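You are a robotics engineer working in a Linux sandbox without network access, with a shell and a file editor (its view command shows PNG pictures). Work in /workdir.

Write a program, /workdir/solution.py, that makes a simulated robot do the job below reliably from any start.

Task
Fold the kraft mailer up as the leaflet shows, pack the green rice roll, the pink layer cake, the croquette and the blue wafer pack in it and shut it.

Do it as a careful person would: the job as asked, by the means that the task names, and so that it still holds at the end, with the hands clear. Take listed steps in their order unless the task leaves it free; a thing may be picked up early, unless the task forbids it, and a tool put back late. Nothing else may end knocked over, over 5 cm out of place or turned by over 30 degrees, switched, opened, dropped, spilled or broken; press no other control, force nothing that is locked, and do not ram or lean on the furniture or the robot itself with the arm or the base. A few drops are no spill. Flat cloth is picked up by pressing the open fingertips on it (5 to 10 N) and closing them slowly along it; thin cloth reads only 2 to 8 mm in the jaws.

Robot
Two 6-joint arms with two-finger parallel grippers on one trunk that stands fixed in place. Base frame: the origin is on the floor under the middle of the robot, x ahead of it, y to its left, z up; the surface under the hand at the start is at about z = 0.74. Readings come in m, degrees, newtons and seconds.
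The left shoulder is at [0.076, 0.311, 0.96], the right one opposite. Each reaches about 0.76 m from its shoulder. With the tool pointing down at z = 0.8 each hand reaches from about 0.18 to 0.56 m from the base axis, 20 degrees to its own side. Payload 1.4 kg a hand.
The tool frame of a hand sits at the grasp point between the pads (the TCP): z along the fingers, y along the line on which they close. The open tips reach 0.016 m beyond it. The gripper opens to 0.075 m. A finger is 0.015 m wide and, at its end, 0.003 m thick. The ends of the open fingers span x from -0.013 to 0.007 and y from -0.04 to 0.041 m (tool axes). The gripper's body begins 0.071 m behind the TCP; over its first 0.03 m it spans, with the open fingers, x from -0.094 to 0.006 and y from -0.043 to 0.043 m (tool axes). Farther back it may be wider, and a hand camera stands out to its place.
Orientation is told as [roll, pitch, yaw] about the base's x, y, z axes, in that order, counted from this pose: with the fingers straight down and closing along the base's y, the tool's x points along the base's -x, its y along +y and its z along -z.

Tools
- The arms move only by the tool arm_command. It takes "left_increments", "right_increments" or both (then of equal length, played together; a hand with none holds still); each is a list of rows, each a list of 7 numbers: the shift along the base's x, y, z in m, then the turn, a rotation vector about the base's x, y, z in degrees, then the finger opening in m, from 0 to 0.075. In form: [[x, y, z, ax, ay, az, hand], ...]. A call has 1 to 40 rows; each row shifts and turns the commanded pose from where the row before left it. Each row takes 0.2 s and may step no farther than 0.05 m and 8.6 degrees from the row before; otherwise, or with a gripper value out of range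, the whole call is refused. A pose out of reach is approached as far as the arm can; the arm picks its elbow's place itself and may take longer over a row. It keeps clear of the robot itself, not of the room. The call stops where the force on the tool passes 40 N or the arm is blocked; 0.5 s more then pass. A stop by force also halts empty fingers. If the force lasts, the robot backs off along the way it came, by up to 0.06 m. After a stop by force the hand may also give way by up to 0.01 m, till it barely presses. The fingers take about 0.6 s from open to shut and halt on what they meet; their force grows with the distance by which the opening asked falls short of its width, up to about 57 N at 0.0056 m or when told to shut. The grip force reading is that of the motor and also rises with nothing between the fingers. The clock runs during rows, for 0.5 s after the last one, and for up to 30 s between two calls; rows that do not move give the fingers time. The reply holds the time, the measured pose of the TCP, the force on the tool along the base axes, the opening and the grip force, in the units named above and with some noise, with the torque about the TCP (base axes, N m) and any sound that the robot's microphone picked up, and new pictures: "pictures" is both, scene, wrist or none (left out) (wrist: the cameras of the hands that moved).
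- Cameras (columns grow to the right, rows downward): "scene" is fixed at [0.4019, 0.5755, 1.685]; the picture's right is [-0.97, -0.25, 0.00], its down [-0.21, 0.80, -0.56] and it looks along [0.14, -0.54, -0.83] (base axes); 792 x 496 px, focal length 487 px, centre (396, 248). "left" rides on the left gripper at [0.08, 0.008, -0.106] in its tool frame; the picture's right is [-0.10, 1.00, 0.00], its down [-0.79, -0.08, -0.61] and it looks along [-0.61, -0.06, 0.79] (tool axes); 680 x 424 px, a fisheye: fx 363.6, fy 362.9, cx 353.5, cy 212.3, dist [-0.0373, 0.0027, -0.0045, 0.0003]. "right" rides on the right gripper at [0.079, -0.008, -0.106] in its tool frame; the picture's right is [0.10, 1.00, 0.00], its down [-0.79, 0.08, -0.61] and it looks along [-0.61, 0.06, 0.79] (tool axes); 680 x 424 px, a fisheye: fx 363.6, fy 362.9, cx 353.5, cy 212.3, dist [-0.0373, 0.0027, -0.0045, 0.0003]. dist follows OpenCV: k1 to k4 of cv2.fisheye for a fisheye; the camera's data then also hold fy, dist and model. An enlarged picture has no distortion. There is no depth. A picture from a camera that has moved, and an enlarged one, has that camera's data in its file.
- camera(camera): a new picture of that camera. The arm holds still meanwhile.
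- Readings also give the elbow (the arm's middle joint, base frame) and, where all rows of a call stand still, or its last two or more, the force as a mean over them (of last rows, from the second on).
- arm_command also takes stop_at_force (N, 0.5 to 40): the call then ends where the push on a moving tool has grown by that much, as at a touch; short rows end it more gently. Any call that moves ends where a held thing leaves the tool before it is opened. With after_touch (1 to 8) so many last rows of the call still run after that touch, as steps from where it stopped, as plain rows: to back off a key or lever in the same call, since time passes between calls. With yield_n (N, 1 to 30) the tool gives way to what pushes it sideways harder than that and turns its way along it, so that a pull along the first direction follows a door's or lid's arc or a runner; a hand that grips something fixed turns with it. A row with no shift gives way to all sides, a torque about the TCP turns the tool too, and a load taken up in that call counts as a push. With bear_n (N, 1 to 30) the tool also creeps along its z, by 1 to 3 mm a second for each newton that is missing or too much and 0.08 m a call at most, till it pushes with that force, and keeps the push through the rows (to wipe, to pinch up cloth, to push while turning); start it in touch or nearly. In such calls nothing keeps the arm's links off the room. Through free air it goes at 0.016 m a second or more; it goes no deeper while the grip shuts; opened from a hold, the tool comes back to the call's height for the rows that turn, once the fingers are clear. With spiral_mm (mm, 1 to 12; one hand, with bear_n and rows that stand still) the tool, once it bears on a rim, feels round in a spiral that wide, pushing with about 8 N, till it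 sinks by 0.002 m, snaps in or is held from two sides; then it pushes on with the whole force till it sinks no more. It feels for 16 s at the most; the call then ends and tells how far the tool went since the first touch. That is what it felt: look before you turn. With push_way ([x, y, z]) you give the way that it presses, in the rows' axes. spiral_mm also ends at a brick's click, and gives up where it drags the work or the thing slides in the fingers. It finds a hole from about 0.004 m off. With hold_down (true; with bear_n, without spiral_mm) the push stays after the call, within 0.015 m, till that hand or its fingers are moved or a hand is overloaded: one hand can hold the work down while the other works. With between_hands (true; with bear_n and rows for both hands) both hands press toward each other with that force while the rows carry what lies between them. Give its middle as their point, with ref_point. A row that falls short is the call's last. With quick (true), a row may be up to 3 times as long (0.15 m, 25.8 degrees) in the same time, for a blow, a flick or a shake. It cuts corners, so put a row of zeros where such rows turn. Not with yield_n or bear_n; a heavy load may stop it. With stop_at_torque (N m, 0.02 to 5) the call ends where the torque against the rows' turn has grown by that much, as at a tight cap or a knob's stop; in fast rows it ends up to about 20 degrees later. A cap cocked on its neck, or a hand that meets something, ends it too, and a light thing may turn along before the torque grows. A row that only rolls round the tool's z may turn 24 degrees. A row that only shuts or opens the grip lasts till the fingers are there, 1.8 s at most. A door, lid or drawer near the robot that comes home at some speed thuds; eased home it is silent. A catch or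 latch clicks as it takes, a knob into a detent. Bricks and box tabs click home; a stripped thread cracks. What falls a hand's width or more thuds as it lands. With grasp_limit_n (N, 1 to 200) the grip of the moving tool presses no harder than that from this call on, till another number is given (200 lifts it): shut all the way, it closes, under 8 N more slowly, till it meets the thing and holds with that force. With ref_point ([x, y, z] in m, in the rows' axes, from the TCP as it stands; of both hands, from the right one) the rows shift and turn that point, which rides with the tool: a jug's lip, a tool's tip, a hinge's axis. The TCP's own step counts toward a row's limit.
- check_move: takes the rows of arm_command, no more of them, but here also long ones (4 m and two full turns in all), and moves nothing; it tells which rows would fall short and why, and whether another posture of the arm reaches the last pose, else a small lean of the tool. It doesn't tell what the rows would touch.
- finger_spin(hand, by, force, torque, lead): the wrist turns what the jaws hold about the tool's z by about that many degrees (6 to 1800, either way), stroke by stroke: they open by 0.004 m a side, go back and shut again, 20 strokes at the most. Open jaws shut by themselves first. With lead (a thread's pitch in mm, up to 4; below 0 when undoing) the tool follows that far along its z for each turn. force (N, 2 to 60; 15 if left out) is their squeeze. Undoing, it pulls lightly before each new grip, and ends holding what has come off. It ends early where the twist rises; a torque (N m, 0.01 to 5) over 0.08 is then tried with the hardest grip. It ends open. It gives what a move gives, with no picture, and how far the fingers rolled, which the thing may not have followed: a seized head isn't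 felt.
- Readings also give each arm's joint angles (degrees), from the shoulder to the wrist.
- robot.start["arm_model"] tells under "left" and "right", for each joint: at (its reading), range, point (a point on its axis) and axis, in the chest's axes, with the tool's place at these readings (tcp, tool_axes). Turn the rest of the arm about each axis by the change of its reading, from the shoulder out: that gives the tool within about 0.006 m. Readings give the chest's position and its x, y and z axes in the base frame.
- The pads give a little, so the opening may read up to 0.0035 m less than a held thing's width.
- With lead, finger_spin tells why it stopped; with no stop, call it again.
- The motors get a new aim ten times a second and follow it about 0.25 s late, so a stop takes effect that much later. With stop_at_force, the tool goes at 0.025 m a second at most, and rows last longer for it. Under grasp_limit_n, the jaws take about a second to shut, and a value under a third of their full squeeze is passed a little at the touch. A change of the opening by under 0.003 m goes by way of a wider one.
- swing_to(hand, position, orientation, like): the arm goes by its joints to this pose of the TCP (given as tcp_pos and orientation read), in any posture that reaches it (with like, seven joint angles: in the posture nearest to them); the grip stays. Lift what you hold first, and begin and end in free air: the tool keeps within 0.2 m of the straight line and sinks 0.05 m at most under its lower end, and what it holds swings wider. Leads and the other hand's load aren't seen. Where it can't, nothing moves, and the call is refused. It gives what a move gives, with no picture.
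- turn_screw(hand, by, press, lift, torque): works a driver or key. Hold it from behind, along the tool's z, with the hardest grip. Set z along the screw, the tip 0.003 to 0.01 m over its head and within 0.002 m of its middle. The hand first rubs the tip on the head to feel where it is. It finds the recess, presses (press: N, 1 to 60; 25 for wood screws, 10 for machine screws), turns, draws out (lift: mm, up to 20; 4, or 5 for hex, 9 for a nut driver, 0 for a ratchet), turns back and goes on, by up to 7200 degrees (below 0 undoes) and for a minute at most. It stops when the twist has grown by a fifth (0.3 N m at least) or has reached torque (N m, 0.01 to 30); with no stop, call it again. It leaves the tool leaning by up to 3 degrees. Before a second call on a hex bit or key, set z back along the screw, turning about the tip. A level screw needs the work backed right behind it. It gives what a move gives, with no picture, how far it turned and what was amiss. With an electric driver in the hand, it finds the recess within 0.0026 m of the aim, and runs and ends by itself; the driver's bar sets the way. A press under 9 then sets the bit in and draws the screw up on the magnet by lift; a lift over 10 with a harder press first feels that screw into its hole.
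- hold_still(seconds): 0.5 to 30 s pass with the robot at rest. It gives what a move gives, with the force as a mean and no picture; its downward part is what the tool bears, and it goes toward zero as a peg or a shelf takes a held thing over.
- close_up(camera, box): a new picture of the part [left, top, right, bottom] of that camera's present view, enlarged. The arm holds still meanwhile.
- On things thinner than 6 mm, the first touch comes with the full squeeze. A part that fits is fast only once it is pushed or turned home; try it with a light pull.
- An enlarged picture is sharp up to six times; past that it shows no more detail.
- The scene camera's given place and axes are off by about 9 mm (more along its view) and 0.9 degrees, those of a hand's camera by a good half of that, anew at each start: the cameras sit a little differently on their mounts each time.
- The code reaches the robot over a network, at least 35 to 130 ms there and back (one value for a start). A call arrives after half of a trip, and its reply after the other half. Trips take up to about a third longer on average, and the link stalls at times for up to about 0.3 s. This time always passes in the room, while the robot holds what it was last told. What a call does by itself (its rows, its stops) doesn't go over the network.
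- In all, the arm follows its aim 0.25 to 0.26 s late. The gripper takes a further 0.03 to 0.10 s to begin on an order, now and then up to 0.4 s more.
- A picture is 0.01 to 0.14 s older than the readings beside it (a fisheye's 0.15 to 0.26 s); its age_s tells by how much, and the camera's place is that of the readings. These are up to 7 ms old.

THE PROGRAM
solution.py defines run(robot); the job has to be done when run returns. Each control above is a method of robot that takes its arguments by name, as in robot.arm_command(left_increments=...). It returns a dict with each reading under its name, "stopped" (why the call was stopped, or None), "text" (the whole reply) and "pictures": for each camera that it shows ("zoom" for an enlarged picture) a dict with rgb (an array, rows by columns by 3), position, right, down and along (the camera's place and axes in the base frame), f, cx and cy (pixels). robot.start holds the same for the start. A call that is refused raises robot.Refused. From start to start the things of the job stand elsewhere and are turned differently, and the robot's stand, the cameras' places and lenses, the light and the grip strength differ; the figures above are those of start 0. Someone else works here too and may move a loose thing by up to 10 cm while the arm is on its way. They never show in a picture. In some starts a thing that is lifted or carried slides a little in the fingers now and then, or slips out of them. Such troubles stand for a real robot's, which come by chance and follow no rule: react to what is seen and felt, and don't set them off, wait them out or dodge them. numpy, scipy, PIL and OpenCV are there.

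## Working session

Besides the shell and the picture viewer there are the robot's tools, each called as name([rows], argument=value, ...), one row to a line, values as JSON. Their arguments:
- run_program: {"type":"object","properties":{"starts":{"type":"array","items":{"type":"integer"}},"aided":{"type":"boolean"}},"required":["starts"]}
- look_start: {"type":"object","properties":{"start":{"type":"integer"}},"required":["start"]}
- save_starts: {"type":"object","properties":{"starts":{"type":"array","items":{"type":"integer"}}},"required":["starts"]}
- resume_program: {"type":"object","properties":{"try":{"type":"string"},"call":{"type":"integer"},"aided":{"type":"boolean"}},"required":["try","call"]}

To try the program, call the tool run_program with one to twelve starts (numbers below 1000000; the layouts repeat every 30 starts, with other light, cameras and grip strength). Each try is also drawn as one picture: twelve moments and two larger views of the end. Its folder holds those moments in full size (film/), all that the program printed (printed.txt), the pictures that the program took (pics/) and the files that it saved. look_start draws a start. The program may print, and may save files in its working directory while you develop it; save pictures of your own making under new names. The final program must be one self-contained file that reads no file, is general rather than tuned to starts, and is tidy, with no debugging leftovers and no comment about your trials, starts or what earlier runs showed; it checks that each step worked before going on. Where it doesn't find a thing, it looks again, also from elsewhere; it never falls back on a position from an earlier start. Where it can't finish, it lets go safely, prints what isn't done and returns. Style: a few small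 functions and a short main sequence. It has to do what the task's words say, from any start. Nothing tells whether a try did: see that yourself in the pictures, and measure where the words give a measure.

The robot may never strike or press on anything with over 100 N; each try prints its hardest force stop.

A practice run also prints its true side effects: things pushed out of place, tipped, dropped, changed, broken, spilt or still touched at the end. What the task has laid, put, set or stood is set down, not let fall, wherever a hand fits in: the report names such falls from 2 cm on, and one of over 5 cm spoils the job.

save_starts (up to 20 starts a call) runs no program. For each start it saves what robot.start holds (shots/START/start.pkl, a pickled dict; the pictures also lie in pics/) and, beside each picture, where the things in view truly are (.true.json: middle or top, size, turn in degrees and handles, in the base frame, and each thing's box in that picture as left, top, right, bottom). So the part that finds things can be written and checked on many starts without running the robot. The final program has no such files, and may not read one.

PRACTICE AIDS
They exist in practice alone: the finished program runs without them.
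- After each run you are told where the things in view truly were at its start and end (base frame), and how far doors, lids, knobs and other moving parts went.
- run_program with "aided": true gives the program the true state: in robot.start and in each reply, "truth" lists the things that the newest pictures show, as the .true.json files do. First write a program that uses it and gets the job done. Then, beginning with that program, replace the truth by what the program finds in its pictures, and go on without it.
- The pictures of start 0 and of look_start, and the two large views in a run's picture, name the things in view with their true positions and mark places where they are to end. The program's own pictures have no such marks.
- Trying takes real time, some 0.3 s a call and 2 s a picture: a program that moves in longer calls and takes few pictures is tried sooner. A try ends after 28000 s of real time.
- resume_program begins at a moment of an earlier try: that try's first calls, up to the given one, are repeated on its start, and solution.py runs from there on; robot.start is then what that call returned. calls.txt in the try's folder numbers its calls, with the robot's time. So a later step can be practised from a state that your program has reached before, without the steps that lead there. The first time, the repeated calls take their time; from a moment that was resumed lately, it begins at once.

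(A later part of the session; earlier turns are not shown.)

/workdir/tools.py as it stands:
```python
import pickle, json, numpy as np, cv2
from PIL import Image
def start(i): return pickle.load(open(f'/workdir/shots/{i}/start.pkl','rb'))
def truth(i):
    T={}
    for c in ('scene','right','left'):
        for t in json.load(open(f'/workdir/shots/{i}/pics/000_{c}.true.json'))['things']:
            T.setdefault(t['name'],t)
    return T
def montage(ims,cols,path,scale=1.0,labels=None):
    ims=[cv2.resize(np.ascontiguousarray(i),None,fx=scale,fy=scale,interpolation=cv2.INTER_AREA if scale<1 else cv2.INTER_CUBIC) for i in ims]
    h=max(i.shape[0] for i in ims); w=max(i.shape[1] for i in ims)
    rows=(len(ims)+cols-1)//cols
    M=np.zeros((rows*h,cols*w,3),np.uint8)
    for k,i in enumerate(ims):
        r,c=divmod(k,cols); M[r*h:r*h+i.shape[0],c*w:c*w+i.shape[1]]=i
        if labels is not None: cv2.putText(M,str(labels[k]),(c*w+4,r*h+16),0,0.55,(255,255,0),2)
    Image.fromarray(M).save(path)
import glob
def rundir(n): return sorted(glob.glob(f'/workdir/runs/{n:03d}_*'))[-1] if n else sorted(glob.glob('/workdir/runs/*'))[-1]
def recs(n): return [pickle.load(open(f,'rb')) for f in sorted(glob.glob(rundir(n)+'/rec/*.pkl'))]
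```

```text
truly, at the start (base frame, m): kraft mailer middle [0.461, 0.118, 0.741], turned -96.0 degrees; green rice roll middle [0.657, 0.424, 0.754], turned 68.0 degrees; kraft mailer inside top [0.465, 0.118, 0.742], turned -96.0 degrees; pink layer cake middle [0.585, 0.459, 0.754], turned 59.0 degrees; croquette middle [0.535, -0.36, 0.754], turned 32.0 degrees; blue wafer pack middle [0.49, -0.294, 0.753], turned 41.0 degrees; snack tray middle [0.512, -0.327, 0.745], turned 35.0 degrees; kraft mailer left front ear middle [0.385, 0.241, 0.741], turned to -0.0 degrees (shut 90.0, open 0.0); kraft mailer left inner wall middle [0.479, 0.306, 0.741], turned to 0.0 degrees (shut 90.0, open 0.0); kraft mailer left wall top middle [0.476, 0.274, 0.741], turned to 0.0 degrees (shut 90.0, open 0.0); kraft mailer left outer wall middle [0.473, 0.24, 0.741], turned to -0.0 degrees (shut 90.0, open 0.0)
truly, at the end (base frame, m): kraft mailer left wall top middle [0.44, 0.118, 0.803], turned to 88.8 degrees (shut 90.0, open 0.0); kraft mailer right wall top middle [0.44, -0.061, 0.803], turned to 87.8 degrees (shut 90.0, open 0.0); kraft mailer left outer wall middle [0.44, 0.121, 0.772], turned to 89.6 degrees (shut 90.0, open 0.0); kraft mailer left front ear middle [0.405, 0.118, 0.773], turned to 89.6 degrees (shut 90.0, open 0.0); kraft mailer left lid wing middle [0.44, 0.112, 0.778], turned to 89.1 degrees (shut 90.0, open 0.0); kraft mailer left inner wall middle [0.44, 0.115, 0.773], turned to 90.6 degrees (shut 90.0, open 0.0); kraft mailer right outer wall middle [0.44, -0.064, 0.772], turned to 89.6 degrees (shut 90.0, open 0.0); kraft mailer right inner wall middle [0.44, -0.058, 0.773], turned to 91.5 degrees (shut 90.0, open 0.0); snack tray middle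 [0.513, -0.328, 0.745], turned 34.0 degrees; kraft mailer lid middle [0.44, 0.029, 0.801], turned to 91.3 degrees (shut 90.0, open 0.0); kraft mailer front wall middle [0.379, 0.029, 0.771], turned to 84.2 degrees (shut 90.0, open 0.0); snack tray middle [0.624, 0.441, 0.745], turned 64.0 degrees
truly, parts that move: kraft mailer left front ear turns from 90 (shut) to 0 (open) degrees: -0 at the start, -77.3 to 169.2 on the way, 89.6 at the end; kraft mailer left inner wall turns from 90 (shut) to 0 (open) degrees: 0 at the start, -0.1 to 107.8 on the way, 90.6 at the end; kraft mailer left wall top turns from 90 (shut) to 0 (open) degrees: 0 at the start, -0.2 to 99.6 on the way, 88.8 at the end; kraft mailer left outer wall turns from 90 (shut) to 0 (open) degrees: -0 at the start, -0.1 to 90.4 on the way, 89.6 at the end; kraft mailer front wall turns from 90 (shut) to 0 (open) degrees: 0 at the start, 0 to 164.9 on the way, 84.2 at the end; kraft mailer left back ear turns from 90 (shut) to 0 (open) degrees: 0 at the start, -9.4 to 172 on the way, 89.6 at the end; kraft mailer right inner wall turns from 90 (shut) to 0 (open) degrees: 0 at the start, 0 to 106.3 on the way, 91.5 at the end; kraft mailer back wall turns from 90 (shut) to 0 (open) degrees: -0 at the start, -0.9 to 142.6 on the way, 90.7 at the end
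The mailer is folded, packed and shut.

start 407: the program ran to its end; ended at 721 s after 477 calls; force stops 1, the hardest at 40 N; side effects: none; picture: runs/140_start407/film.png
truly, at the start (base frame, m): kraft mailer middle [0.462, -0.105, 0.741], turned -123.0 degrees; green rice roll middle [0.652, 0.244, 0.754], turned 35.0 degrees; kraft mailer inside top [0.465, -0.107, 0.742], turned -123.0 degrees; pink layer cake middle [0.611, 0.312, 0.754], turned 26.0 degrees; croquette middle [0.503, -0.493, 0.754], turned 1.0 degrees; blue wafer pack middle [0.498, -0.413, 0.753], turned 10.0 degrees; kraft mailer right front ear middle [0.325, -0.153, 0.741], turned to -0.0 degrees (shut 90.0, open 0.0); kraft mailer right wall top middle [0.375, -0.235, 0.741], turned to 0.0 degrees (shut 90.0, open 0.0); kraft mailer right inner wall middle [0.357, -0.262, 0.741], turned to 0.0 degrees (shut 90.0, open 0.0); kraft mailer right outer wall middle [0.394, -0.207, 0.741], turned to -0.0 degrees (shut 90.0, open 0.0); kraft mailer front wall middle [0.388, -0.056, 0.741], turned to 0.0 degrees (shut 90.0, open 0.0); kraft mailer right back ear middle [0.471, -0.249, 0.741], turned to 0.0 degrees (shut 90.0, open 0.0); kraft mailer back wall middle [0.536, -0.154, 0.741], turned to -0.0 degrees (shut 90.0, open 0.0); kraft mailer left front ear middle [0.452, 0.04, 0.741], turned to -0.0 degrees (shut 90.0, open 0.0); kraft mailer right lid wing middle [0.551, -0.292, 0.741], turned to 0.0 degrees (shut 90.0, open 0.0); kraft mailer left outer wall middle [0.529, -0.002, 0.741], turned to -0.0 degrees (shut 90.0, open 0.0)
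truly, at the end (base frame, m): kraft mailer right wall top middle [0.419, -0.102, 0.803], turned to 90.0 degrees (shut 90.0, open 0.0); kraft mailer left wall top middle [0.43, 0.077, 0.803], turned to 89.8 degrees (shut 90.0, open 0.0); kraft mailer right outer wall middle [0.419, -0.104, 0.772], turned to 89.6 degrees (shut 90.0, open 0.0); kraft mailer left front ear middle [0.394, 0.079, 0.773], turned to 89.5 degrees (shut 90.0, open 0.0); kraft mailer right inner wall middle [0.419, -0.099, 0.773], turned to 89.3 degrees (shut 90.0, open 0.0); kraft mailer left outer wall middle [0.43, 0.08, 0.772], turned to 89.6 degrees (shut 90.0, open 0.0); kraft mailer right lid wing middle [0.419, -0.09, 0.778], turned to 103.2 degrees (shut 90.0, open 0.0); kraft mailer left inner wall middle [0.429, 0.075, 0.773], turned to 89.5 degrees (shut 90.0, open 0.0); kraft mailer lid middle [0.424, -0.012, 0.801], turned to 91.0 degrees (shut 90.0, open 0.0); snack tray middle [0.501, -0.455, 0.745], turned 4.0 degrees; kraft mailer front wall middle [0.363, -0.009, 0.771], turned to 84.3 degrees (shut 90.0, open 0.0); kraft mailer back wall middle [0.482, -0.016, 0.772], turned to 91.1 degrees (shut 90.0, open 0.0); snack tray middle [0.633, 0.275, 0.745], turned 31.0 degrees
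truly, parts that move: kraft mailer right front ear turns from 90 (shut) to 0 (open) degrees: -0 at the start, -79.7 to 168.9 on the way, 89.5 at the end; kraft mailer right wall top turns from 90 (shut) to 0 (open) degrees: 0 at the start, -0.2 to 101.4 on the way, 90 at the end; kraft mailer right inner wall turns from 90 (shut) to 0 (open) degrees: 0 at the start, -0.1 to 106.4 on the way, 89.3 at the end; kraft mailer right outer wall turns from 90 (shut) to 0 (open) degrees: -0 at the start, -0.1 to 90.4 on the way, 89.6 at the end; kraft mailer front wall turns from 90 (shut) to 0 (open) degrees: 0 at the start, 0 to 164.2 on the way, 84.3 at the end; kraft mailer right back ear turns from 90 (shut) to 0 (open) degrees: 0 at the start, -11.4 to 172 on the way, 89.6 at the end; kraft mailer back wall turns from 90 (shut) to 0 (open) degrees: -0 at the start, -0 to 143.6 on the way, 91.1 at the end; kraft mailer left front ear turns from 90 (shut) to 0 (open) degrees: -0 at the start, -79.7 to 169.2 on the way, 89.5 at the end
The mailer is folded, packed and shut.

start 408: the program ran to its end; ended at 715 s after 458 calls; force stops 0; side effects: none; picture: runs/140_start408/film.png
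truly, at the start (base frame, m): kraft mailer middle [0.355, 0.057, 0.741], turned -51.0 degrees; green rice roll middle [0.422, 0.463, 0.754], turned -168.0 degrees; kraft mailer inside top [0.359, 0.059, 0.742], turned -51.0 degrees; pink layer cake middle [0.433, 0.384, 0.754], turned -177.0 degrees; croquette middle [0.289, -0.334, 0.754], turned -71.0 degrees; blue wafer pack middle [0.364, -0.304, 0.753], turned -62.0 degrees; kraft mailer left back ear middle [0.35, 0.201, 0.741], turned to 0.0 degrees (shut 90.0, open 0.0); kraft mailer right front ear middle [0.361, -0.088, 0.741], turned to -0.0 degrees (shut 90.0, open 0.0); kraft mailer left wall top middle [0.257, 0.178, 0.741], turned to 0.0 degrees (shut 90.0, open 0.0); kraft mailer left outer wall middle [0.278, 0.152, 0.741], turned to -0.0 degrees (shut 90.0, open 0.0); kraft mailer left inner wall middle [0.236, 0.203, 0.741], turned to 0.0 degrees (shut 90.0, open 0.0); kraft mailer left lid wing middle [0.426, 0.252, 0.741], turned to 0.0 degrees (shut 90.0, open 0.0); kraft mailer front wall middle [0.287, 0.001, 0.741], turned to 0.0 degrees (shut 90.0, open 0.0); kraft mailer right outer wall middle [0.433, -0.038, 0.741], turned to -0.0 degrees (shut 90.0, open 0.0); kraft mailer back wall middle [0.424, 0.113, 0.741], turned to -0.0 degrees (shut 90.0, open 0.0); kraft mailer right wall top middle [0.454, -0.064, 0.741], turned to 0.0 degrees (shut 90.0, open 0.0)
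truly, at the end (base frame, m): kraft mailer left wall top middle [0.446, 0.105, 0.803], turned to 87.3 degrees (shut 90.0, open 0.0); kraft mailer right wall top middle [0.438, -0.075, 0.803], turned to 89.1 degrees (shut 90.0, open 0.0); kraft mailer left outer wall middle [0.446, 0.107, 0.772], turned to 89.6 degrees (shut 90.0, open 0.0); kraft mailer left inner wall middle [0.446, 0.102, 0.773], turned to 92.0 degrees (shut 90.0, open 0.0); kraft mailer right outer wall middle [0.438, -0.077, 0.772], turned to 89.6 degrees (shut 90.0, open 0.0); snack tray middle [0.327, -0.319, 0.745], turned -68.0 degrees; kraft mailer right inner wall middle [0.438, -0.072, 0.773], turned to 90.2 degrees (shut 90.0, open 0.0); kraft mailer right lid wing middle [0.438, -0.063, 0.778], turned to 103.2 degrees (shut 90.0, open 0.0); snack tray middle [0.428, 0.423, 0.745], turned -172.0 degrees; kraft mailer lid middle [0.442, 0.015, 0.801], turned to 91.4 degrees (shut 90.0, open 0.0); kraft mailer front wall middle [0.384, 0.017, 0.772], turned to 89.6 degrees (shut 90.0, open 0.0); leaflet middle [0.728, 0.002, 0.873], turned -103.0 degrees
truly, parts that move: kraft mailer left back ear turns from 90 (shut) to 0 (open) degrees: 0 at the start, -12.6 to 172 on the way, 89.5 at the end; kraft mailer right front ear turns from 90 (shut) to 0 (open) degrees: -0 at the start, -81 to 168.6 on the way, 89.5 at the end; kraft mailer left wall top turns from 90 (shut) to 0 (open) degrees: 0 at the start, -0.1 to 97.5 on the way, 87.3 at the end; kraft mailer left outer wall turns from 90 (shut) to 0 (open) degrees: -0 at the start, -0 to 90.4 on the way, 89.6 at the end; kraft mailer left inner wall turns from 90 (shut) to 0 (open) degrees: 0 at the start, -0.1 to 97.6 on the way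, 92 at the end; kraft mailer left lid wing turns from 90 (shut) to 0 (open) degrees: 0 at the start, 0 to 111.2 on the way, 89.1 at the end; kraft mailer front wall turns from 90 (shut) to 0 (open) degrees: 0 at the start, 0 to 164.7 on the way, 89.6 at the end; kraft mailer right outer wall turns from 90 (shut) to 0 (open) degrees: -0 at the start, -0 to 90.5 on the way, 89.6 at the end
The mailer is folded, packed and shut.

start 409: the program ran to its end; ended at 710 s after 480 calls; force stops 0; side effects: none; picture: runs/140_start409/film.png
truly, at the start (base frame, m): kraft mailer middle [0.396, -0.081, 0.741], turned -86.0 degrees; green rice roll middle [0.576, 0.345, 0.754], turned 115.0 degrees; kraft mailer inside top [0.4, -0.081, 0.742], turned -86.0 degrees; pink layer cake middle [0.502, 0.317, 0.754], turned 106.0 degrees; croquette middle [0.551, -0.355, 0.754], turned 136.0 degrees; blue wafer pack middle [0.498, -0.414, 0.753], turned 145.0 degrees; kraft mailer right front ear middle [0.318, -0.203, 0.741], turned to -0.0 degrees (shut 90.0, open 0.0); kraft mailer left inner wall middle [0.382, 0.107, 0.741], turned to 0.0 degrees (shut 90.0, open 0.0); kraft mailer left wall top middle [0.384, 0.075, 0.741], turned to 0.0 degrees (shut 90.0, open 0.0); kraft mailer right outer wall middle [0.406, -0.204, 0.741], turned to -0.0 degrees (shut 90.0, open 0.0); kraft mailer left front ear middle [0.3, 0.027, 0.741], turned to -0.0 degrees (shut 90.0, open 0.0); kraft mailer right wall top middle [0.408, -0.237, 0.741], turned to 0.0 degrees (shut 90.0, open 0.0); kraft mailer left outer wall middle [0.387, 0.041, 0.741], turned to -0.0 degrees (shut 90.0, open 0.0); kraft mailer right inner wall middle [0.411, -0.27, 0.741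], turned to 0.0 degrees (shut 90.0, open 0.0); kraft mailer front wall middle [0.308, -0.088, 0.741], turned to 0.0 degrees (shut 90.0, open 0.0); kraft mailer right back ear middle [0.492, -0.189, 0.741], turned to 0.0 degrees (shut 90.0, open 0.0)
truly, at the end (base frame, m): kraft mailer right wall top middle [0.418, -0.091, 0.803], turned to 89.0 degrees (shut 90.0, open 0.0); kraft mailer left wall top middle [0.438, 0.088, 0.803], turned to 90.3 degrees (shut 90.0, open 0.0); kraft mailer right outer wall middle [0.418, -0.093, 0.772], turned to 89.6 degrees (shut 90.0, open 0.0); kraft mailer right inner wall middle [0.419, -0.088, 0.773], turned to 90.3 degrees (shut 90.0, open 0.0); kraft mailer right front ear middle [0.383, -0.087, 0.773], turned to 89.5 degrees (shut 90.0, open 0.0); kraft mailer right lid wing middle [0.419, -0.079, 0.778], turned to 103.2 degrees (shut 90.0, open 0.0); kraft mailer left outer wall middle [0.438, 0.09, 0.772], turned to 89.6 degrees (shut 90.0, open 0.0); kraft mailer left inner wall middle [0.437, 0.085, 0.772], turned to 89.1 degrees (shut 90.0, open 0.0); snack tray middle [0.539, 0.331, 0.745], turned 111.0 degrees; snack tray middle [0.525, -0.384, 0.745], turned 138.0 degrees; kraft mailer lid middle [0.428, -0.002, 0.801], turned to 91.2 degrees (shut 90.0, open 0.0); kraft mailer front wall middle [0.367, 0.005, 0.771], turned to 84.3 degrees (shut 90.0, open 0.0)
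truly, parts that move: kraft mailer right front ear turns from 90 (shut) to 0 (open) degrees: -0 at the start, -78.2 to 168.3 on the way, 89.5 at the end; kraft mailer left inner wall turns from 90 (shut) to 0 (open) degrees: 0 at the start, 0 to 106.6 on the way, 89.1 at the end; kraft mailer left wall top turns from 90 (shut) to 0 (open) degrees: 0 at the start, 0 to 99.7 on the way, 90.3 at the end; kraft mailer right outer wall turns from 90 (shut) to 0 (open) degrees: -0 at the start, -0 to 90.4 on the way, 89.6 at the end; kraft mailer left front ear turns from 90 (shut) to 0 (open) degrees: -0 at the start, -81.6 to 170.3 on the way, 89.5 at the end; kraft mailer right wall top turns from 90 (shut) to 0 (open) degrees: 0 at the start, -0.1 to 99.6 on the way, 89 at the end; kraft mailer left outer wall turns from 90 (shut) to 0 (open) degrees: -0 at the start, -0 to 90.5 on the way, 89.6 at the end; kraft mailer right inner wall turns from 90 (shut) to 0 (open) degrees: 0 at the start, -0.1 to 107.5 on the way, 90.3 at the end
The mailer is folded, packed and shut.

start 410: the program ran to its end; ended at 708 s after 472 calls; force stops 0; side effects: none; picture: runs/140_start410/film.png
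truly, at the start (base frame, m): kraft mailer middle [0.558, -0.081, 0.741], turned 134.0 degrees; green rice roll middle [0.528, 0.333, 0.754], turned 151.0 degrees; kraft mailer inside top [0.555, -0.084, 0.742], turned 134.0 degrees; pink layer cake middle [0.484, 0.266, 0.754], turned 142.0 degrees; croquette middle [0.556, -0.425, 0.754], turned 146.0 degrees; blue wafer pack middle [0.515, -0.494, 0.753], turned 155.0 degrees; snack tray middle [0.506, 0.3, 0.745], turned 147.0 degrees; guava juice bottle middle [0.45, 0.79, 0.794], turned -115.0 degrees; kraft mailer tuck flap middle [0.369, -0.262, 0.741], turned to -0.0 degrees (shut 90.0, open 0.0); snack tray middle [0.536, -0.459, 0.745], turned 149.0 degrees; guava juice bottle middle [0.36, 0.87, 0.794], turned -65.0 degrees; mango juice bottle middle [0.45, 0.87, 0.794], turned -90.0 degrees; kraft mailer left lid wing middle [0.503, -0.282, 0.741], turned to 0.0 degrees (shut 90.0, open 0.0); kraft mailer lid middle [0.43, -0.204, 0.741], turned to 0.0 degrees (shut 90.0, open 0.0)
truly, at the end (base frame, m): kraft mailer left wall top middle [0.453, 0.089, 0.803], turned to 88.7 degrees (shut 90.0, open 0.0); kraft mailer right wall top middle [0.428, -0.089, 0.803], turned to 87.5 degrees (shut 90.0, open 0.0); snack tray middle [0.506, 0.3, 0.745], turned 147.0 degrees; kraft mailer left outer wall middle [0.453, 0.091, 0.772], turned to 89.6 degrees (shut 90.0, open 0.0); kraft mailer left inner wall middle [0.453, 0.086, 0.773], turned to 90.8 degrees (shut 90.0, open 0.0); kraft mailer right outer wall middle [0.427, -0.091, 0.772], turned to 89.6 degrees (shut 90.0, open 0.0); kraft mailer right inner wall middle [0.428, -0.086, 0.773], turned to 91.8 degrees (shut 90.0, open 0.0); kraft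 mailer right lid wing middle [0.431, -0.078, 0.778], turned to 103.2 degrees (shut 90.0, open 0.0); kraft mailer lid middle [0.442, 0.0, 0.801], turned to 92.7 degrees (shut 90.0, open 0.0); kraft mailer front wall middle [0.382, 0.008, 0.772], turned to 87.5 degrees (shut 90.0, open 0.0); kraft mailer back wall middle [0.498, -0.008, 0.772], turned to 89.4 degrees (shut 90.0, open 0.0); snack tray middle [0.537, -0.457, 0.745], turned 149.0 degrees
truly, parts that move: kraft mailer tuck flap turns from 90 (shut) to 0 (open) degrees: -0 at the start, -0 to 115.9 on the way, 86.7 at the end; kraft mailer left lid wing turns from 90 (shut) to 0 (open) degrees: 0 at the start, 0 to 116.4 on the way, 88.9 at the end; kraft mailer lid turns from 90 (shut) to 0 (open) degrees: 0 at the start, -8.6 to 92.7 on the way, 92.7 at the end; kraft mailer right lid wing turns from 90 (shut) to 0 (open) degrees: 0 at the start, 0 to 172 on the way, 103.2 at the end; kraft mailer back wall turns from 90 (shut) to 0 (open) degrees: -0 at the start, -1 to 144.2 on the way, 89.4 at the end; kraft mailer left back ear turns from 90 (shut) to 0 (open) degrees: 0 at the start, -12.5 to 172 on the way, 89.6 at the end; kraft mailer right back ear turns from 90 (shut) to 0 (open) degrees: 0 at the start, -12.5 to 172 on the way, 89.6 at the end; kraft mailer right inner wall turns from 90 (shut) to 0 (open) degrees: 0 at the start, 0 to 102.8 on the way, 91.8 at the end
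The mailer is folded, packed and shut.

start 411: the program ran to its end; ended at 777 s after 524 calls; force stops 0; side effects: none; picture: runs/140_start411/film.png
truly, at the start (base frame, m): kraft mailer middle [0.446, 0.03, 0.741], turned -120.0 degrees; green rice roll middle [0.52, 0.483, 0.754], turned 141.0 degrees; kraft mailer inside top [0.45, 0.028, 0.742], turned -120.0 degrees; pink layer cake middle [0.466, 0.424, 0.754], turned 132.0 degrees; croquette middle [0.7, -0.339, 0.754], turned 124.0 degrees; blue wafer pack middle [0.636, -0.387, 0.753], turned 133.0 degrees; kraft mailer front wall middle [0.369, 0.074, 0.741], turned to 0.0 degrees (shut 90.0, open 0.0); kraft mailer left front ear middle [0.428, 0.174, 0.741], turned to -0.0 degrees (shut 90.0, open 0.0); kraft mailer right front ear middle [0.313, -0.026, 0.741], turned to -0.0 degrees (shut 90.0, open 0.0); kraft mailer left outer wall middle [0.508, 0.137, 0.741], turned to -0.0 degrees (shut 90.0, open 0.0); kraft mailer left wall top middle [0.524, 0.166, 0.741], turned to 0.0 degrees (shut 90.0, open 0.0); kraft mailer left inner wall middle [0.541, 0.194, 0.741], turned to 0.0 degrees (shut 90.0, open 0.0); kraft mailer right outer wall middle [0.385, -0.076, 0.741], turned to -0.0 degrees (shut 90.0, open 0.0); kraft mailer right wall top middle [0.368, -0.105, 0.741], turned to 0.0 degrees (shut 90.0, open 0.0); kraft mailer back wall middle [0.523, -0.014, 0.741], turned to -0.0 degrees (shut 90.0, open 0.0); kraft mailer left back ear middle [0.579, 0.086, 0.741], turned to 0.0 degrees (shut 90.0, open 0.0)
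truly, at the end (base frame, m): kraft mailer right wall top middle [0.413, -0.075, 0.803], turned to 90.3 degrees (shut 90.0, open 0.0); kraft mailer left wall top middle [0.42, 0.104, 0.803], turned to 88.1 degrees (shut 90.0, open 0.0); kraft mailer right outer wall middle [0.413, -0.077, 0.772], turned to 89.6 degrees (shut 90.0, open 0.0); kraft mailer right inner wall middle [0.413, -0.072, 0.772], turned to 89.0 degrees (shut 90.0, open 0.0); kraft mailer right lid wing middle [0.413, -0.063, 0.778], turned to 103.2 degrees (shut 90.0, open 0.0); kraft mailer left front ear middle [0.385, 0.106, 0.773], turned to 89.5 degrees (shut 90.0, open 0.0); kraft mailer left outer wall middle [0.421, 0.107, 0.772], turned to 89.6 degrees (shut 90.0, open 0.0); kraft mailer left inner wall middle [0.42, 0.101, 0.773], turned to 91.2 degrees (shut 90.0, open 0.0); kraft mailer lid middle [0.417, 0.015, 0.801], turned to 91.1 degrees (shut 90.0, open 0.0); snack tray middle [0.494, 0.455, 0.745], turned 137.0 degrees; kraft mailer tuck flap middle [0.36, 0.017, 0.771], turned to 88.4 degrees (shut 90.0, open 0.0); kraft mailer front wall middle [0.356, 0.017, 0.771], turned to 84.3 degrees (shut 90.0, open 0.0); kraft mailer back wall middle [0.474, 0.012, 0.772], turned to 91.0 degrees (shut 90.0, open 0.0); snack tray middle [0.687, -0.362, 0.745], turned 126.0 degrees
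truly, parts that move: kraft mailer front wall turns from 90 (shut) to 0 (open) degrees: 0 at the start, 0 to 164.5 on the way, 84.3 at the end; kraft mailer left front ear turns from 90 (shut) to 0 (open) degrees: -0 at the start, -80.5 to 168.9 on the way, 89.5 at the end; kraft mailer right front ear turns from 90 (shut) to 0 (open) degrees: -0 at the start, -80.5 to 169.3 on the way, 89.5 at the end; kraft mailer left outer wall turns from 90 (shut) to 0 (open) degrees: -0 at the start, -0 to 90.5 on the way, 89.6 at the end; kraft mailer left wall top turns from 90 (shut) to 0 (open) degrees: 0 at the start, -0.1 to 99.8 on the way, 88.1 at the end; kraft mailer left inner wall turns from 90 (shut) to 0 (open) degrees: 0 at the start, -0.1 to 107.6 on the way, 91.2 at the end; kraft mailer right outer wall turns from 90 (shut) to 0 (open) degrees: -0 at the start, -0.5 to 90.4 on the way, 89.6 at the end; kraft mailer right wall top turns from 90 (shut) to 0 (open) degrees: 0 at the start, -0.1 to 99.9 on the way, 90.3 at the end
The mailer is folded, packed and shut.
```

```bash
cd /workdir; cat tmp/check133.py; ls runs/140_start407; ls runs/140_start407/pics | wc -l; ls runs/140_start407/pics | grep png | tail -30 | tr '\n' ' '; ls runs/140_start407/film; cat runs/140_start407/printed.txt; grep -n -i "stop" runs/140_start407/calls.txt | head
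```

```text
import sys,glob,os
sys.path.insert(0,'/workdir')
from tools import *
runs=sorted(glob.glob('/workdir/runs/133_*'))
for part in (0,1):
    ims=[];names=[]
    for r in runs[part*5:part*5+5]:
        fs=sorted(glob.glob(r+'/pics/*.png'))
        for i in (-13,-8,-6,-3):
            ims.append(np.array(Image.open(fs[i]).convert('RGB'))); names.append(r[-3:]+' '+os.path.basename(fs[i])[:-4])
    montage(ims,4,f'/workdir/tmp/c{part}.png',0.62,names)
calls.txt
film
film.png
pics
printed.txt
solution.py
234
410_right.png 414_right.png 424_right.png 430_right.png 434_left.png 437_left.png 438_right.png 439_left.png 440_right.png 443_left.png 447_right.png 455_right.png 456_left.png 462_right.png 465_left.png 466_right.png 485_left.png 486_right.png 490_left.png 491_right.png 497_left.png 498_right.png 501_left.png 504_left.png 510_right.png 517_left.png 518_right.png 519_scene.png 520_right.png 521_left.png 00_0s.png
01_29s.png
02_47s.png
03_80s.png
04_120s.png
05_188s.png
06_232s.png
07_329s.png
08_450s.png
09_586s.png
10_650s.png
11_721s.png
The mailer is folded, packed and shut.
```

```bash
cd /workdir; cat > tmp/check140.py <<'E'
import sys,glob,os
sys.path.insert(0,'/workdir')
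from tools import *
runs=sorted(glob.glob('/workdir/runs/%s_*'%sys.argv[1]))
for part in (0,1):
    ims=[];names=[]
    for r in runs[part*6:part*6+6]:
        fs=sorted(glob.glob(r+'/pics/*.png'))
        for i in (-14,-9,-2,-1):
            ims.append(np.array(Image.open(fs[i]).convert('RGB'))); names.append(r[-3:]+' '+os.path.basename(fs[i])[:-4])
    montage(ims,4,f'/workdir/tmp/c{part}.png',0.62,names)
E
python tmp/check140.py 140; for r in runs/140_*; do echo $r $(ls $r/pics/*.png | wc -l); done | tr '\n' ' '; awk '{print $1,$2,$4}' runs/140_start407/calls.txt | sed -n 1,480p | grep -c camera
```

```text
runs/140_start400 114 runs/140_start401 126 runs/140_start402 115 runs/140_start403 110 runs/140_start404 121 runs/140_start405 113 runs/140_start406 121 runs/140_start407 117 runs/140_start408 112 runs/140_start409 121 runs/140_start410 113 runs/140_start411 131 114
```

View /workdir/tmp/c0.png

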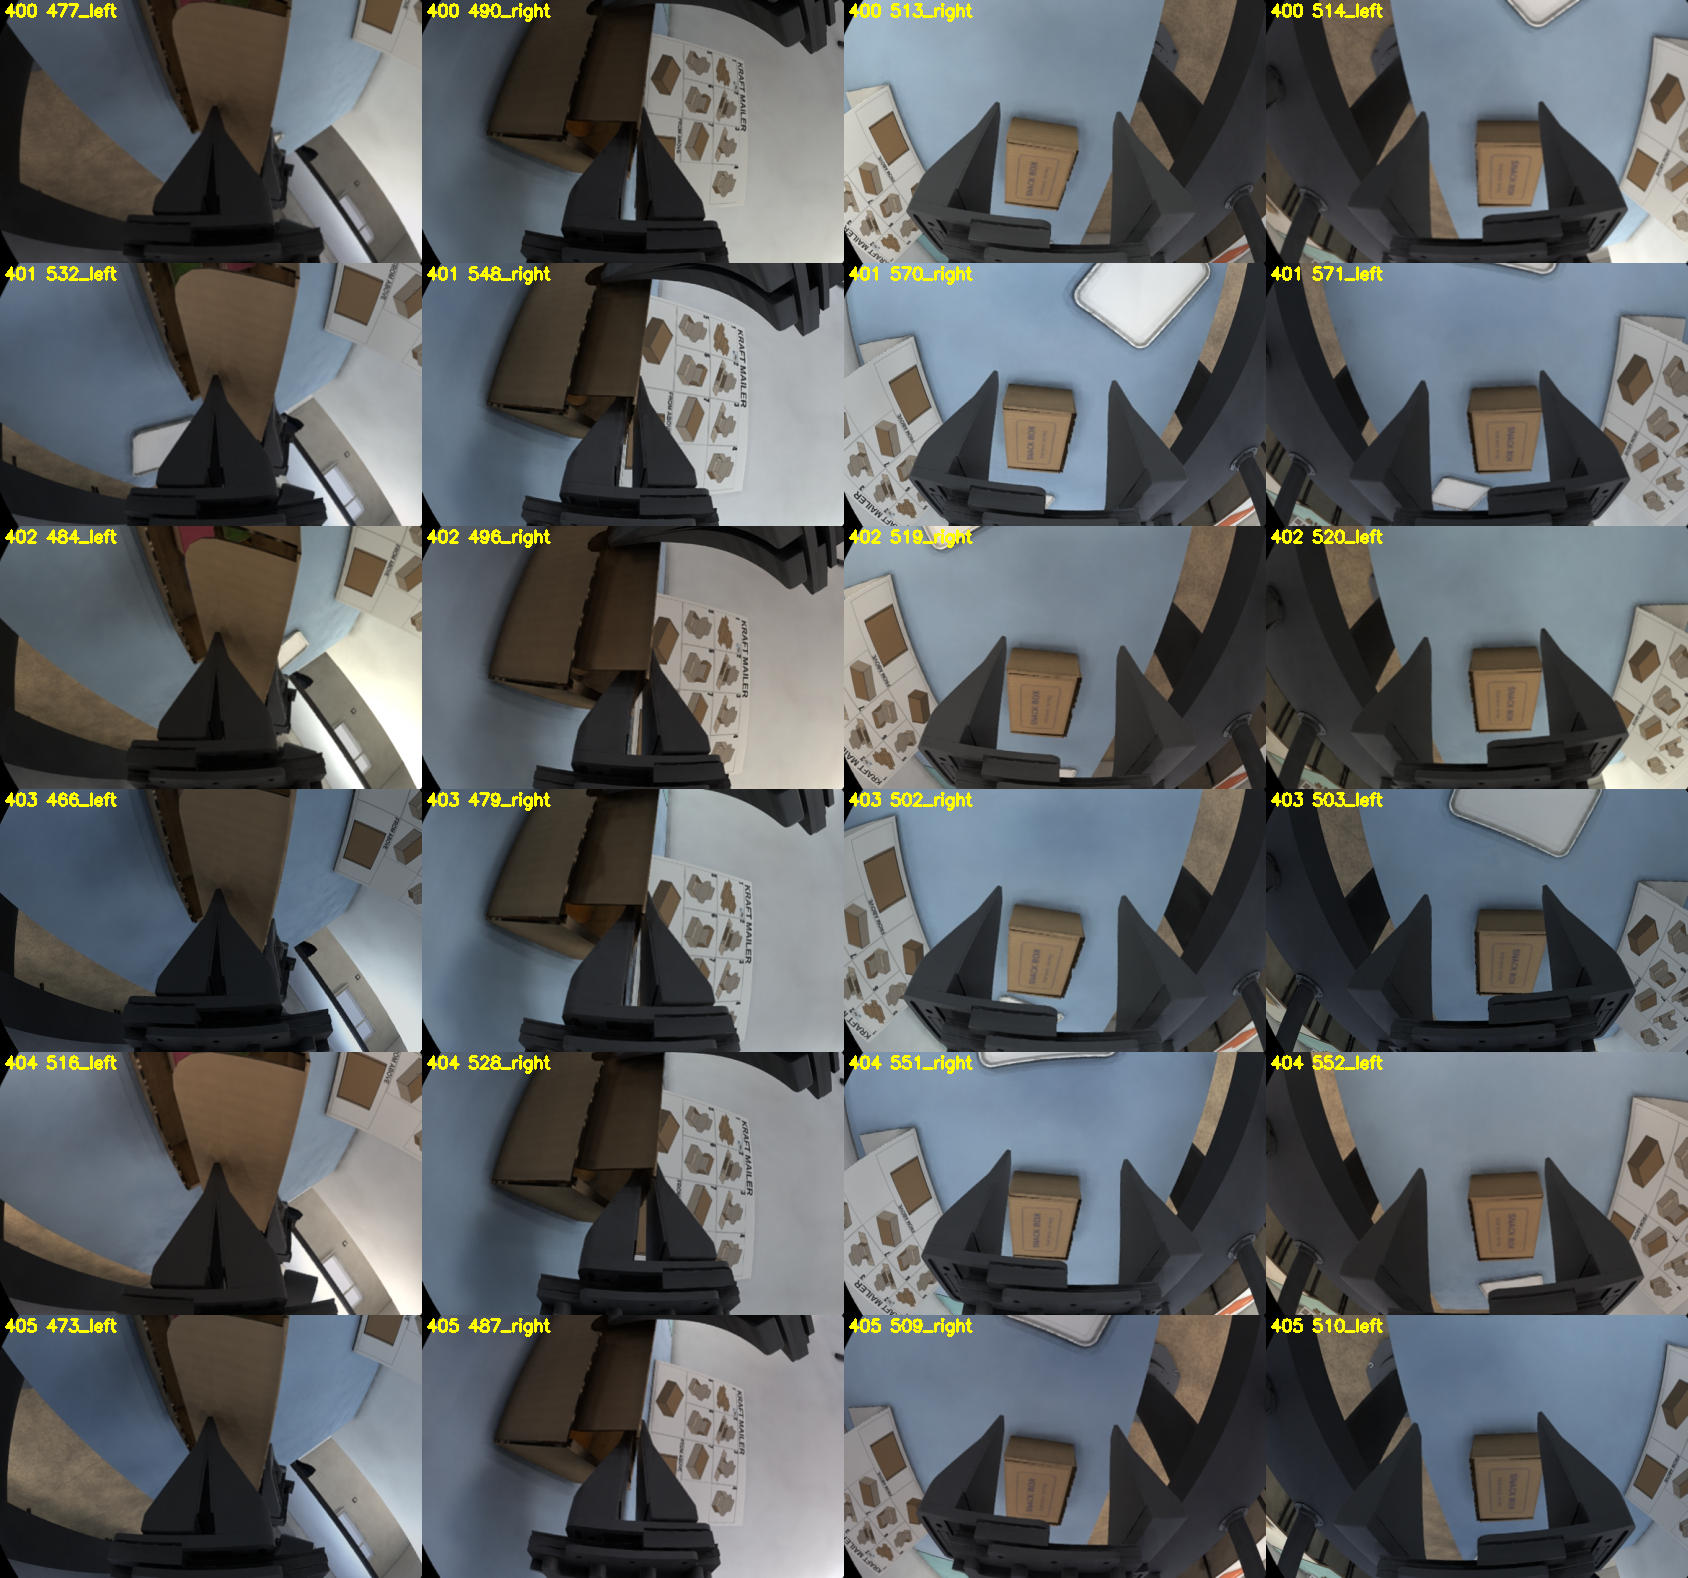

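View /workdir/tmp/c1.png

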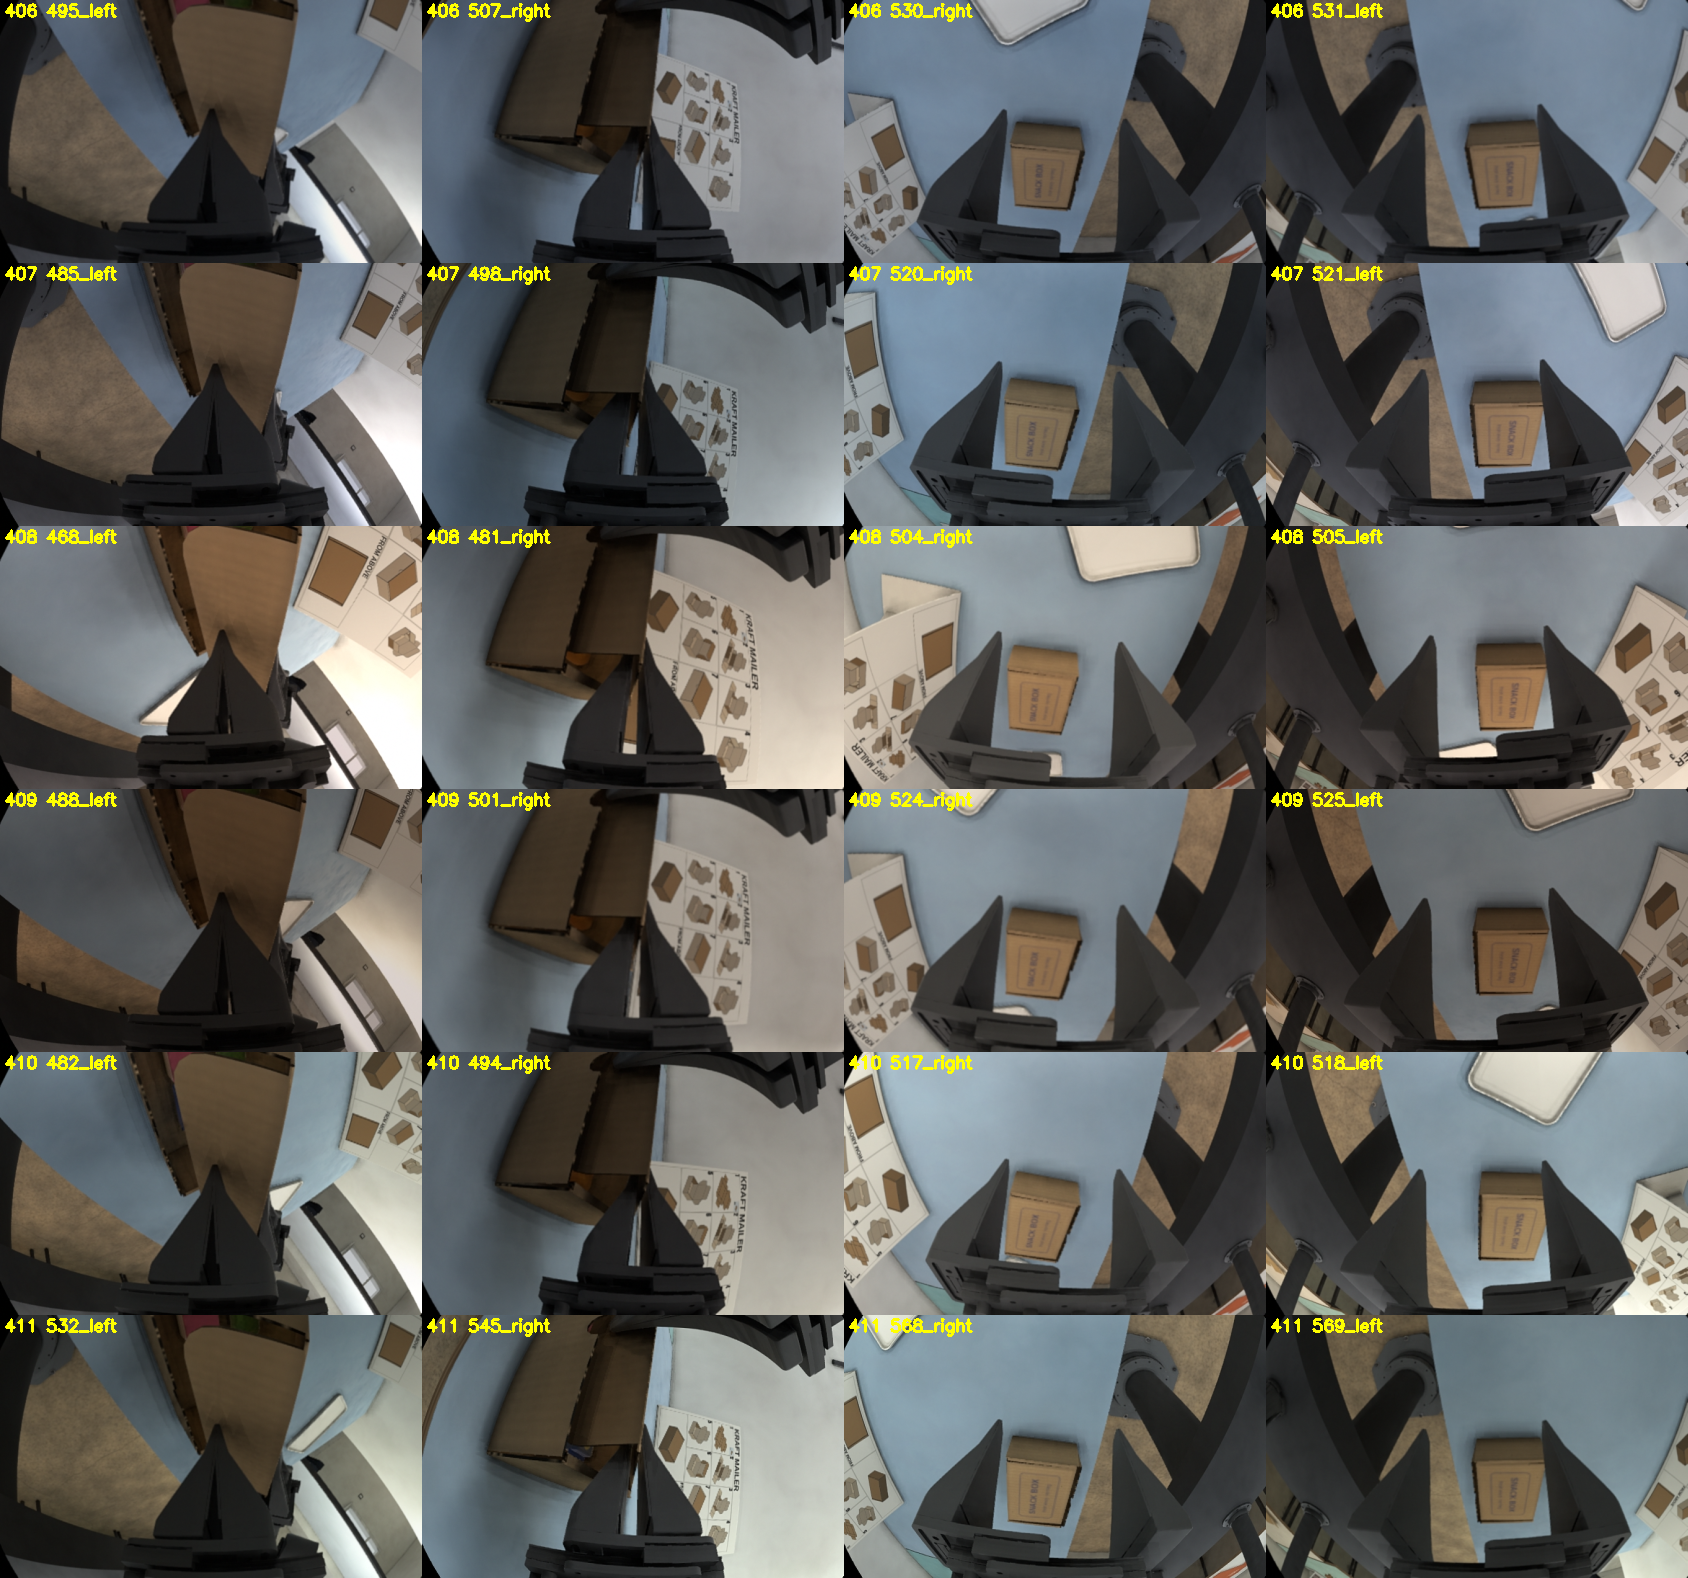

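```bash
cd /workdir; cat > tmp/check140b.py <<'E'
import sys,glob,os
sys.path.insert(0,'/workdir')
from tools import *
ims=[];names=[]
for r in sorted(glob.glob('/workdir/runs/%s_*'%sys.argv[1])):
    fs=sorted(glob.glob(r+'/pics/*.png'))
    im=np.array(Image.open(fs[-17]).convert('RGB'))[:330,40:440]
    ims.append((255*(im/255)**0.7).astype(np.uint8)); names.append(r[-3:]+' '+os.path.basename(fs[-17])[:-4])
    print(r[-3:],' '.join(os.path.basename(f)[:3]+os.path.basename(f)[4] for f in fs if 'scene' in f),'|',''.join(os.path.basename(f)[4] for f in fs))
montage(ims,4,'/workdir/tmp/c2.png',1.1,names)
E
python tmp/check140b.py 140; grep -v "s arm_command$\|s camera$\|s hold_still$" runs/140_start407/calls.txt | head
```

```text
400 000s 006s 026s 038s 049s 060s 274s 512s | lrslrsrrlllrslrslrslrslllrlrlrlrlrrllrrllllrlrrrrllrrlrslrllllrllllllrllrrrrlrrrrrrlrrrrllrlrlrrlrlrlrlrlrllrlrsrl
401 000s 005s 010s 014s 030s 042s 053s 064s 277s 333s 337s 569s | lrslrsrsrsrlllrslrslrslrsrrlrlrlrrllrlrlrlrrrlrrllllrrlllrslrlllllllrllrsrsrrrlrrrrrrrlrrrllllrllrrlllrlrlrrlrlrlrlrlrllrlrsrl
402 000s 006s 011s 027s 039s 050s 061s 286s 361s 518s | lrslrsrsrlllrslrslrslrsrrlrlrlrrllrlrlrlrrrlrrllllrrlllrslrllllrllllllrllrsrrlrrrrrrlrrrrllrlrlrrlrlrlrlrlrllrlrsrl
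403 000s 006s 026s 037s 049s 268s 501s | lrslrsrrlllrslrslrslllrlrlrlrlrrllrrllllrlrrrrllrrlrslrllllrllllllrllrrrlrrrrrrlrrrrllrlrlrrlrlrlrlrlrllrlrsrl
404 000s 005s 017s 021s 025s 034s 046s 057s 068s 292s 298s 550s | lrslrsrrlslslsllrslrslrslrsrrlrlrlrrllrlrlrlrrrlrrllllrrlllrslrlslllrllllllrllrrrlrrrrrrlrrrrrlllrlrlrrlrlrlrlrlrllrlrsrl
405 000s 005s 025s 037s 048s 059s 277s 508s | lrslrsrrlllrslrslrslrsrrlrlrlrrllrlrlrlrrrlrrllllrrlllrslrllllrllllllrllrrrlrrrrrrlrrrrllrlrlrrlrlrlrlrlrllrlrsrl
406 000s 005s 025s 037s 048s 059s 070s 284s 290s 360s 529s | lrslrsrrlllrslrslrslrslrsrrlrlrlrrllrlrlrlrrrlrrllllrrlllrslrlslllrllllllrllrsrrlrrrrrrrrrlrrrrllrlrlrrlrlrlrlrlrllrlrsrl
407 000s 006s 021s 027s 039s 050s 124s 283s 327s 519s | lrslrsrrllslrslrslrslllrlrlrllrslrlrrllrrllllrlrrrrllrrlrslrlllllrlllslllrllrrrlrrrrrrlrrrrllrlrlrrlrlrlrlrlrllrlrsrl
408 000s 006s 011s 027s 039s 050s 267s 342s 503s | lrslrsrsrlllrslrslrsrrlrlrlrrllrlrlrlrrrlrrllllrrlllrslrllllrllllllrllrsrrlrrrrrrlrrrrllrlrlrrlrlrlrlrlrllrlrsrl
409 000s 005s 010s 018s 027s 039s 051s 062s 073s 285s 291s 361s 523s | lrslrsrsrlsllrslrslrslrslrslllrlrlrlrlrrllrrllllrlrrrrllrrlrslrlslllrllllllrllrsrrrlrrrrrrlrrrrllrlrlrrlrlrlrlrlrllrlrsrl
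410 000s 005s 025s 037s 049s 060s 284s 516s | lrslrsrrlllrslrslrslrslllrlrlrlrlrrllrrllllrlrrrrllrrlrslrllllrllllllrllrrrlrrrrrrlrrrrllrlrlrrlrlrlrlrlrllrlrsrl
411 000s 006s 011s 015s 019s 032s 044s 056s 067s 281s 356s 360s 366s 401s 405s 417s 421s 567s | lrslrsrsrsrslllrslrslrslrslllrlrlrlrlrrllrrllllrlrrrrllrrlrslrllllrllllllrllrsrsrsrrlrrrrsrsrrsrsrrlrrrrrllrlrlrrlrlrlrlrlrllrlrsrl
```

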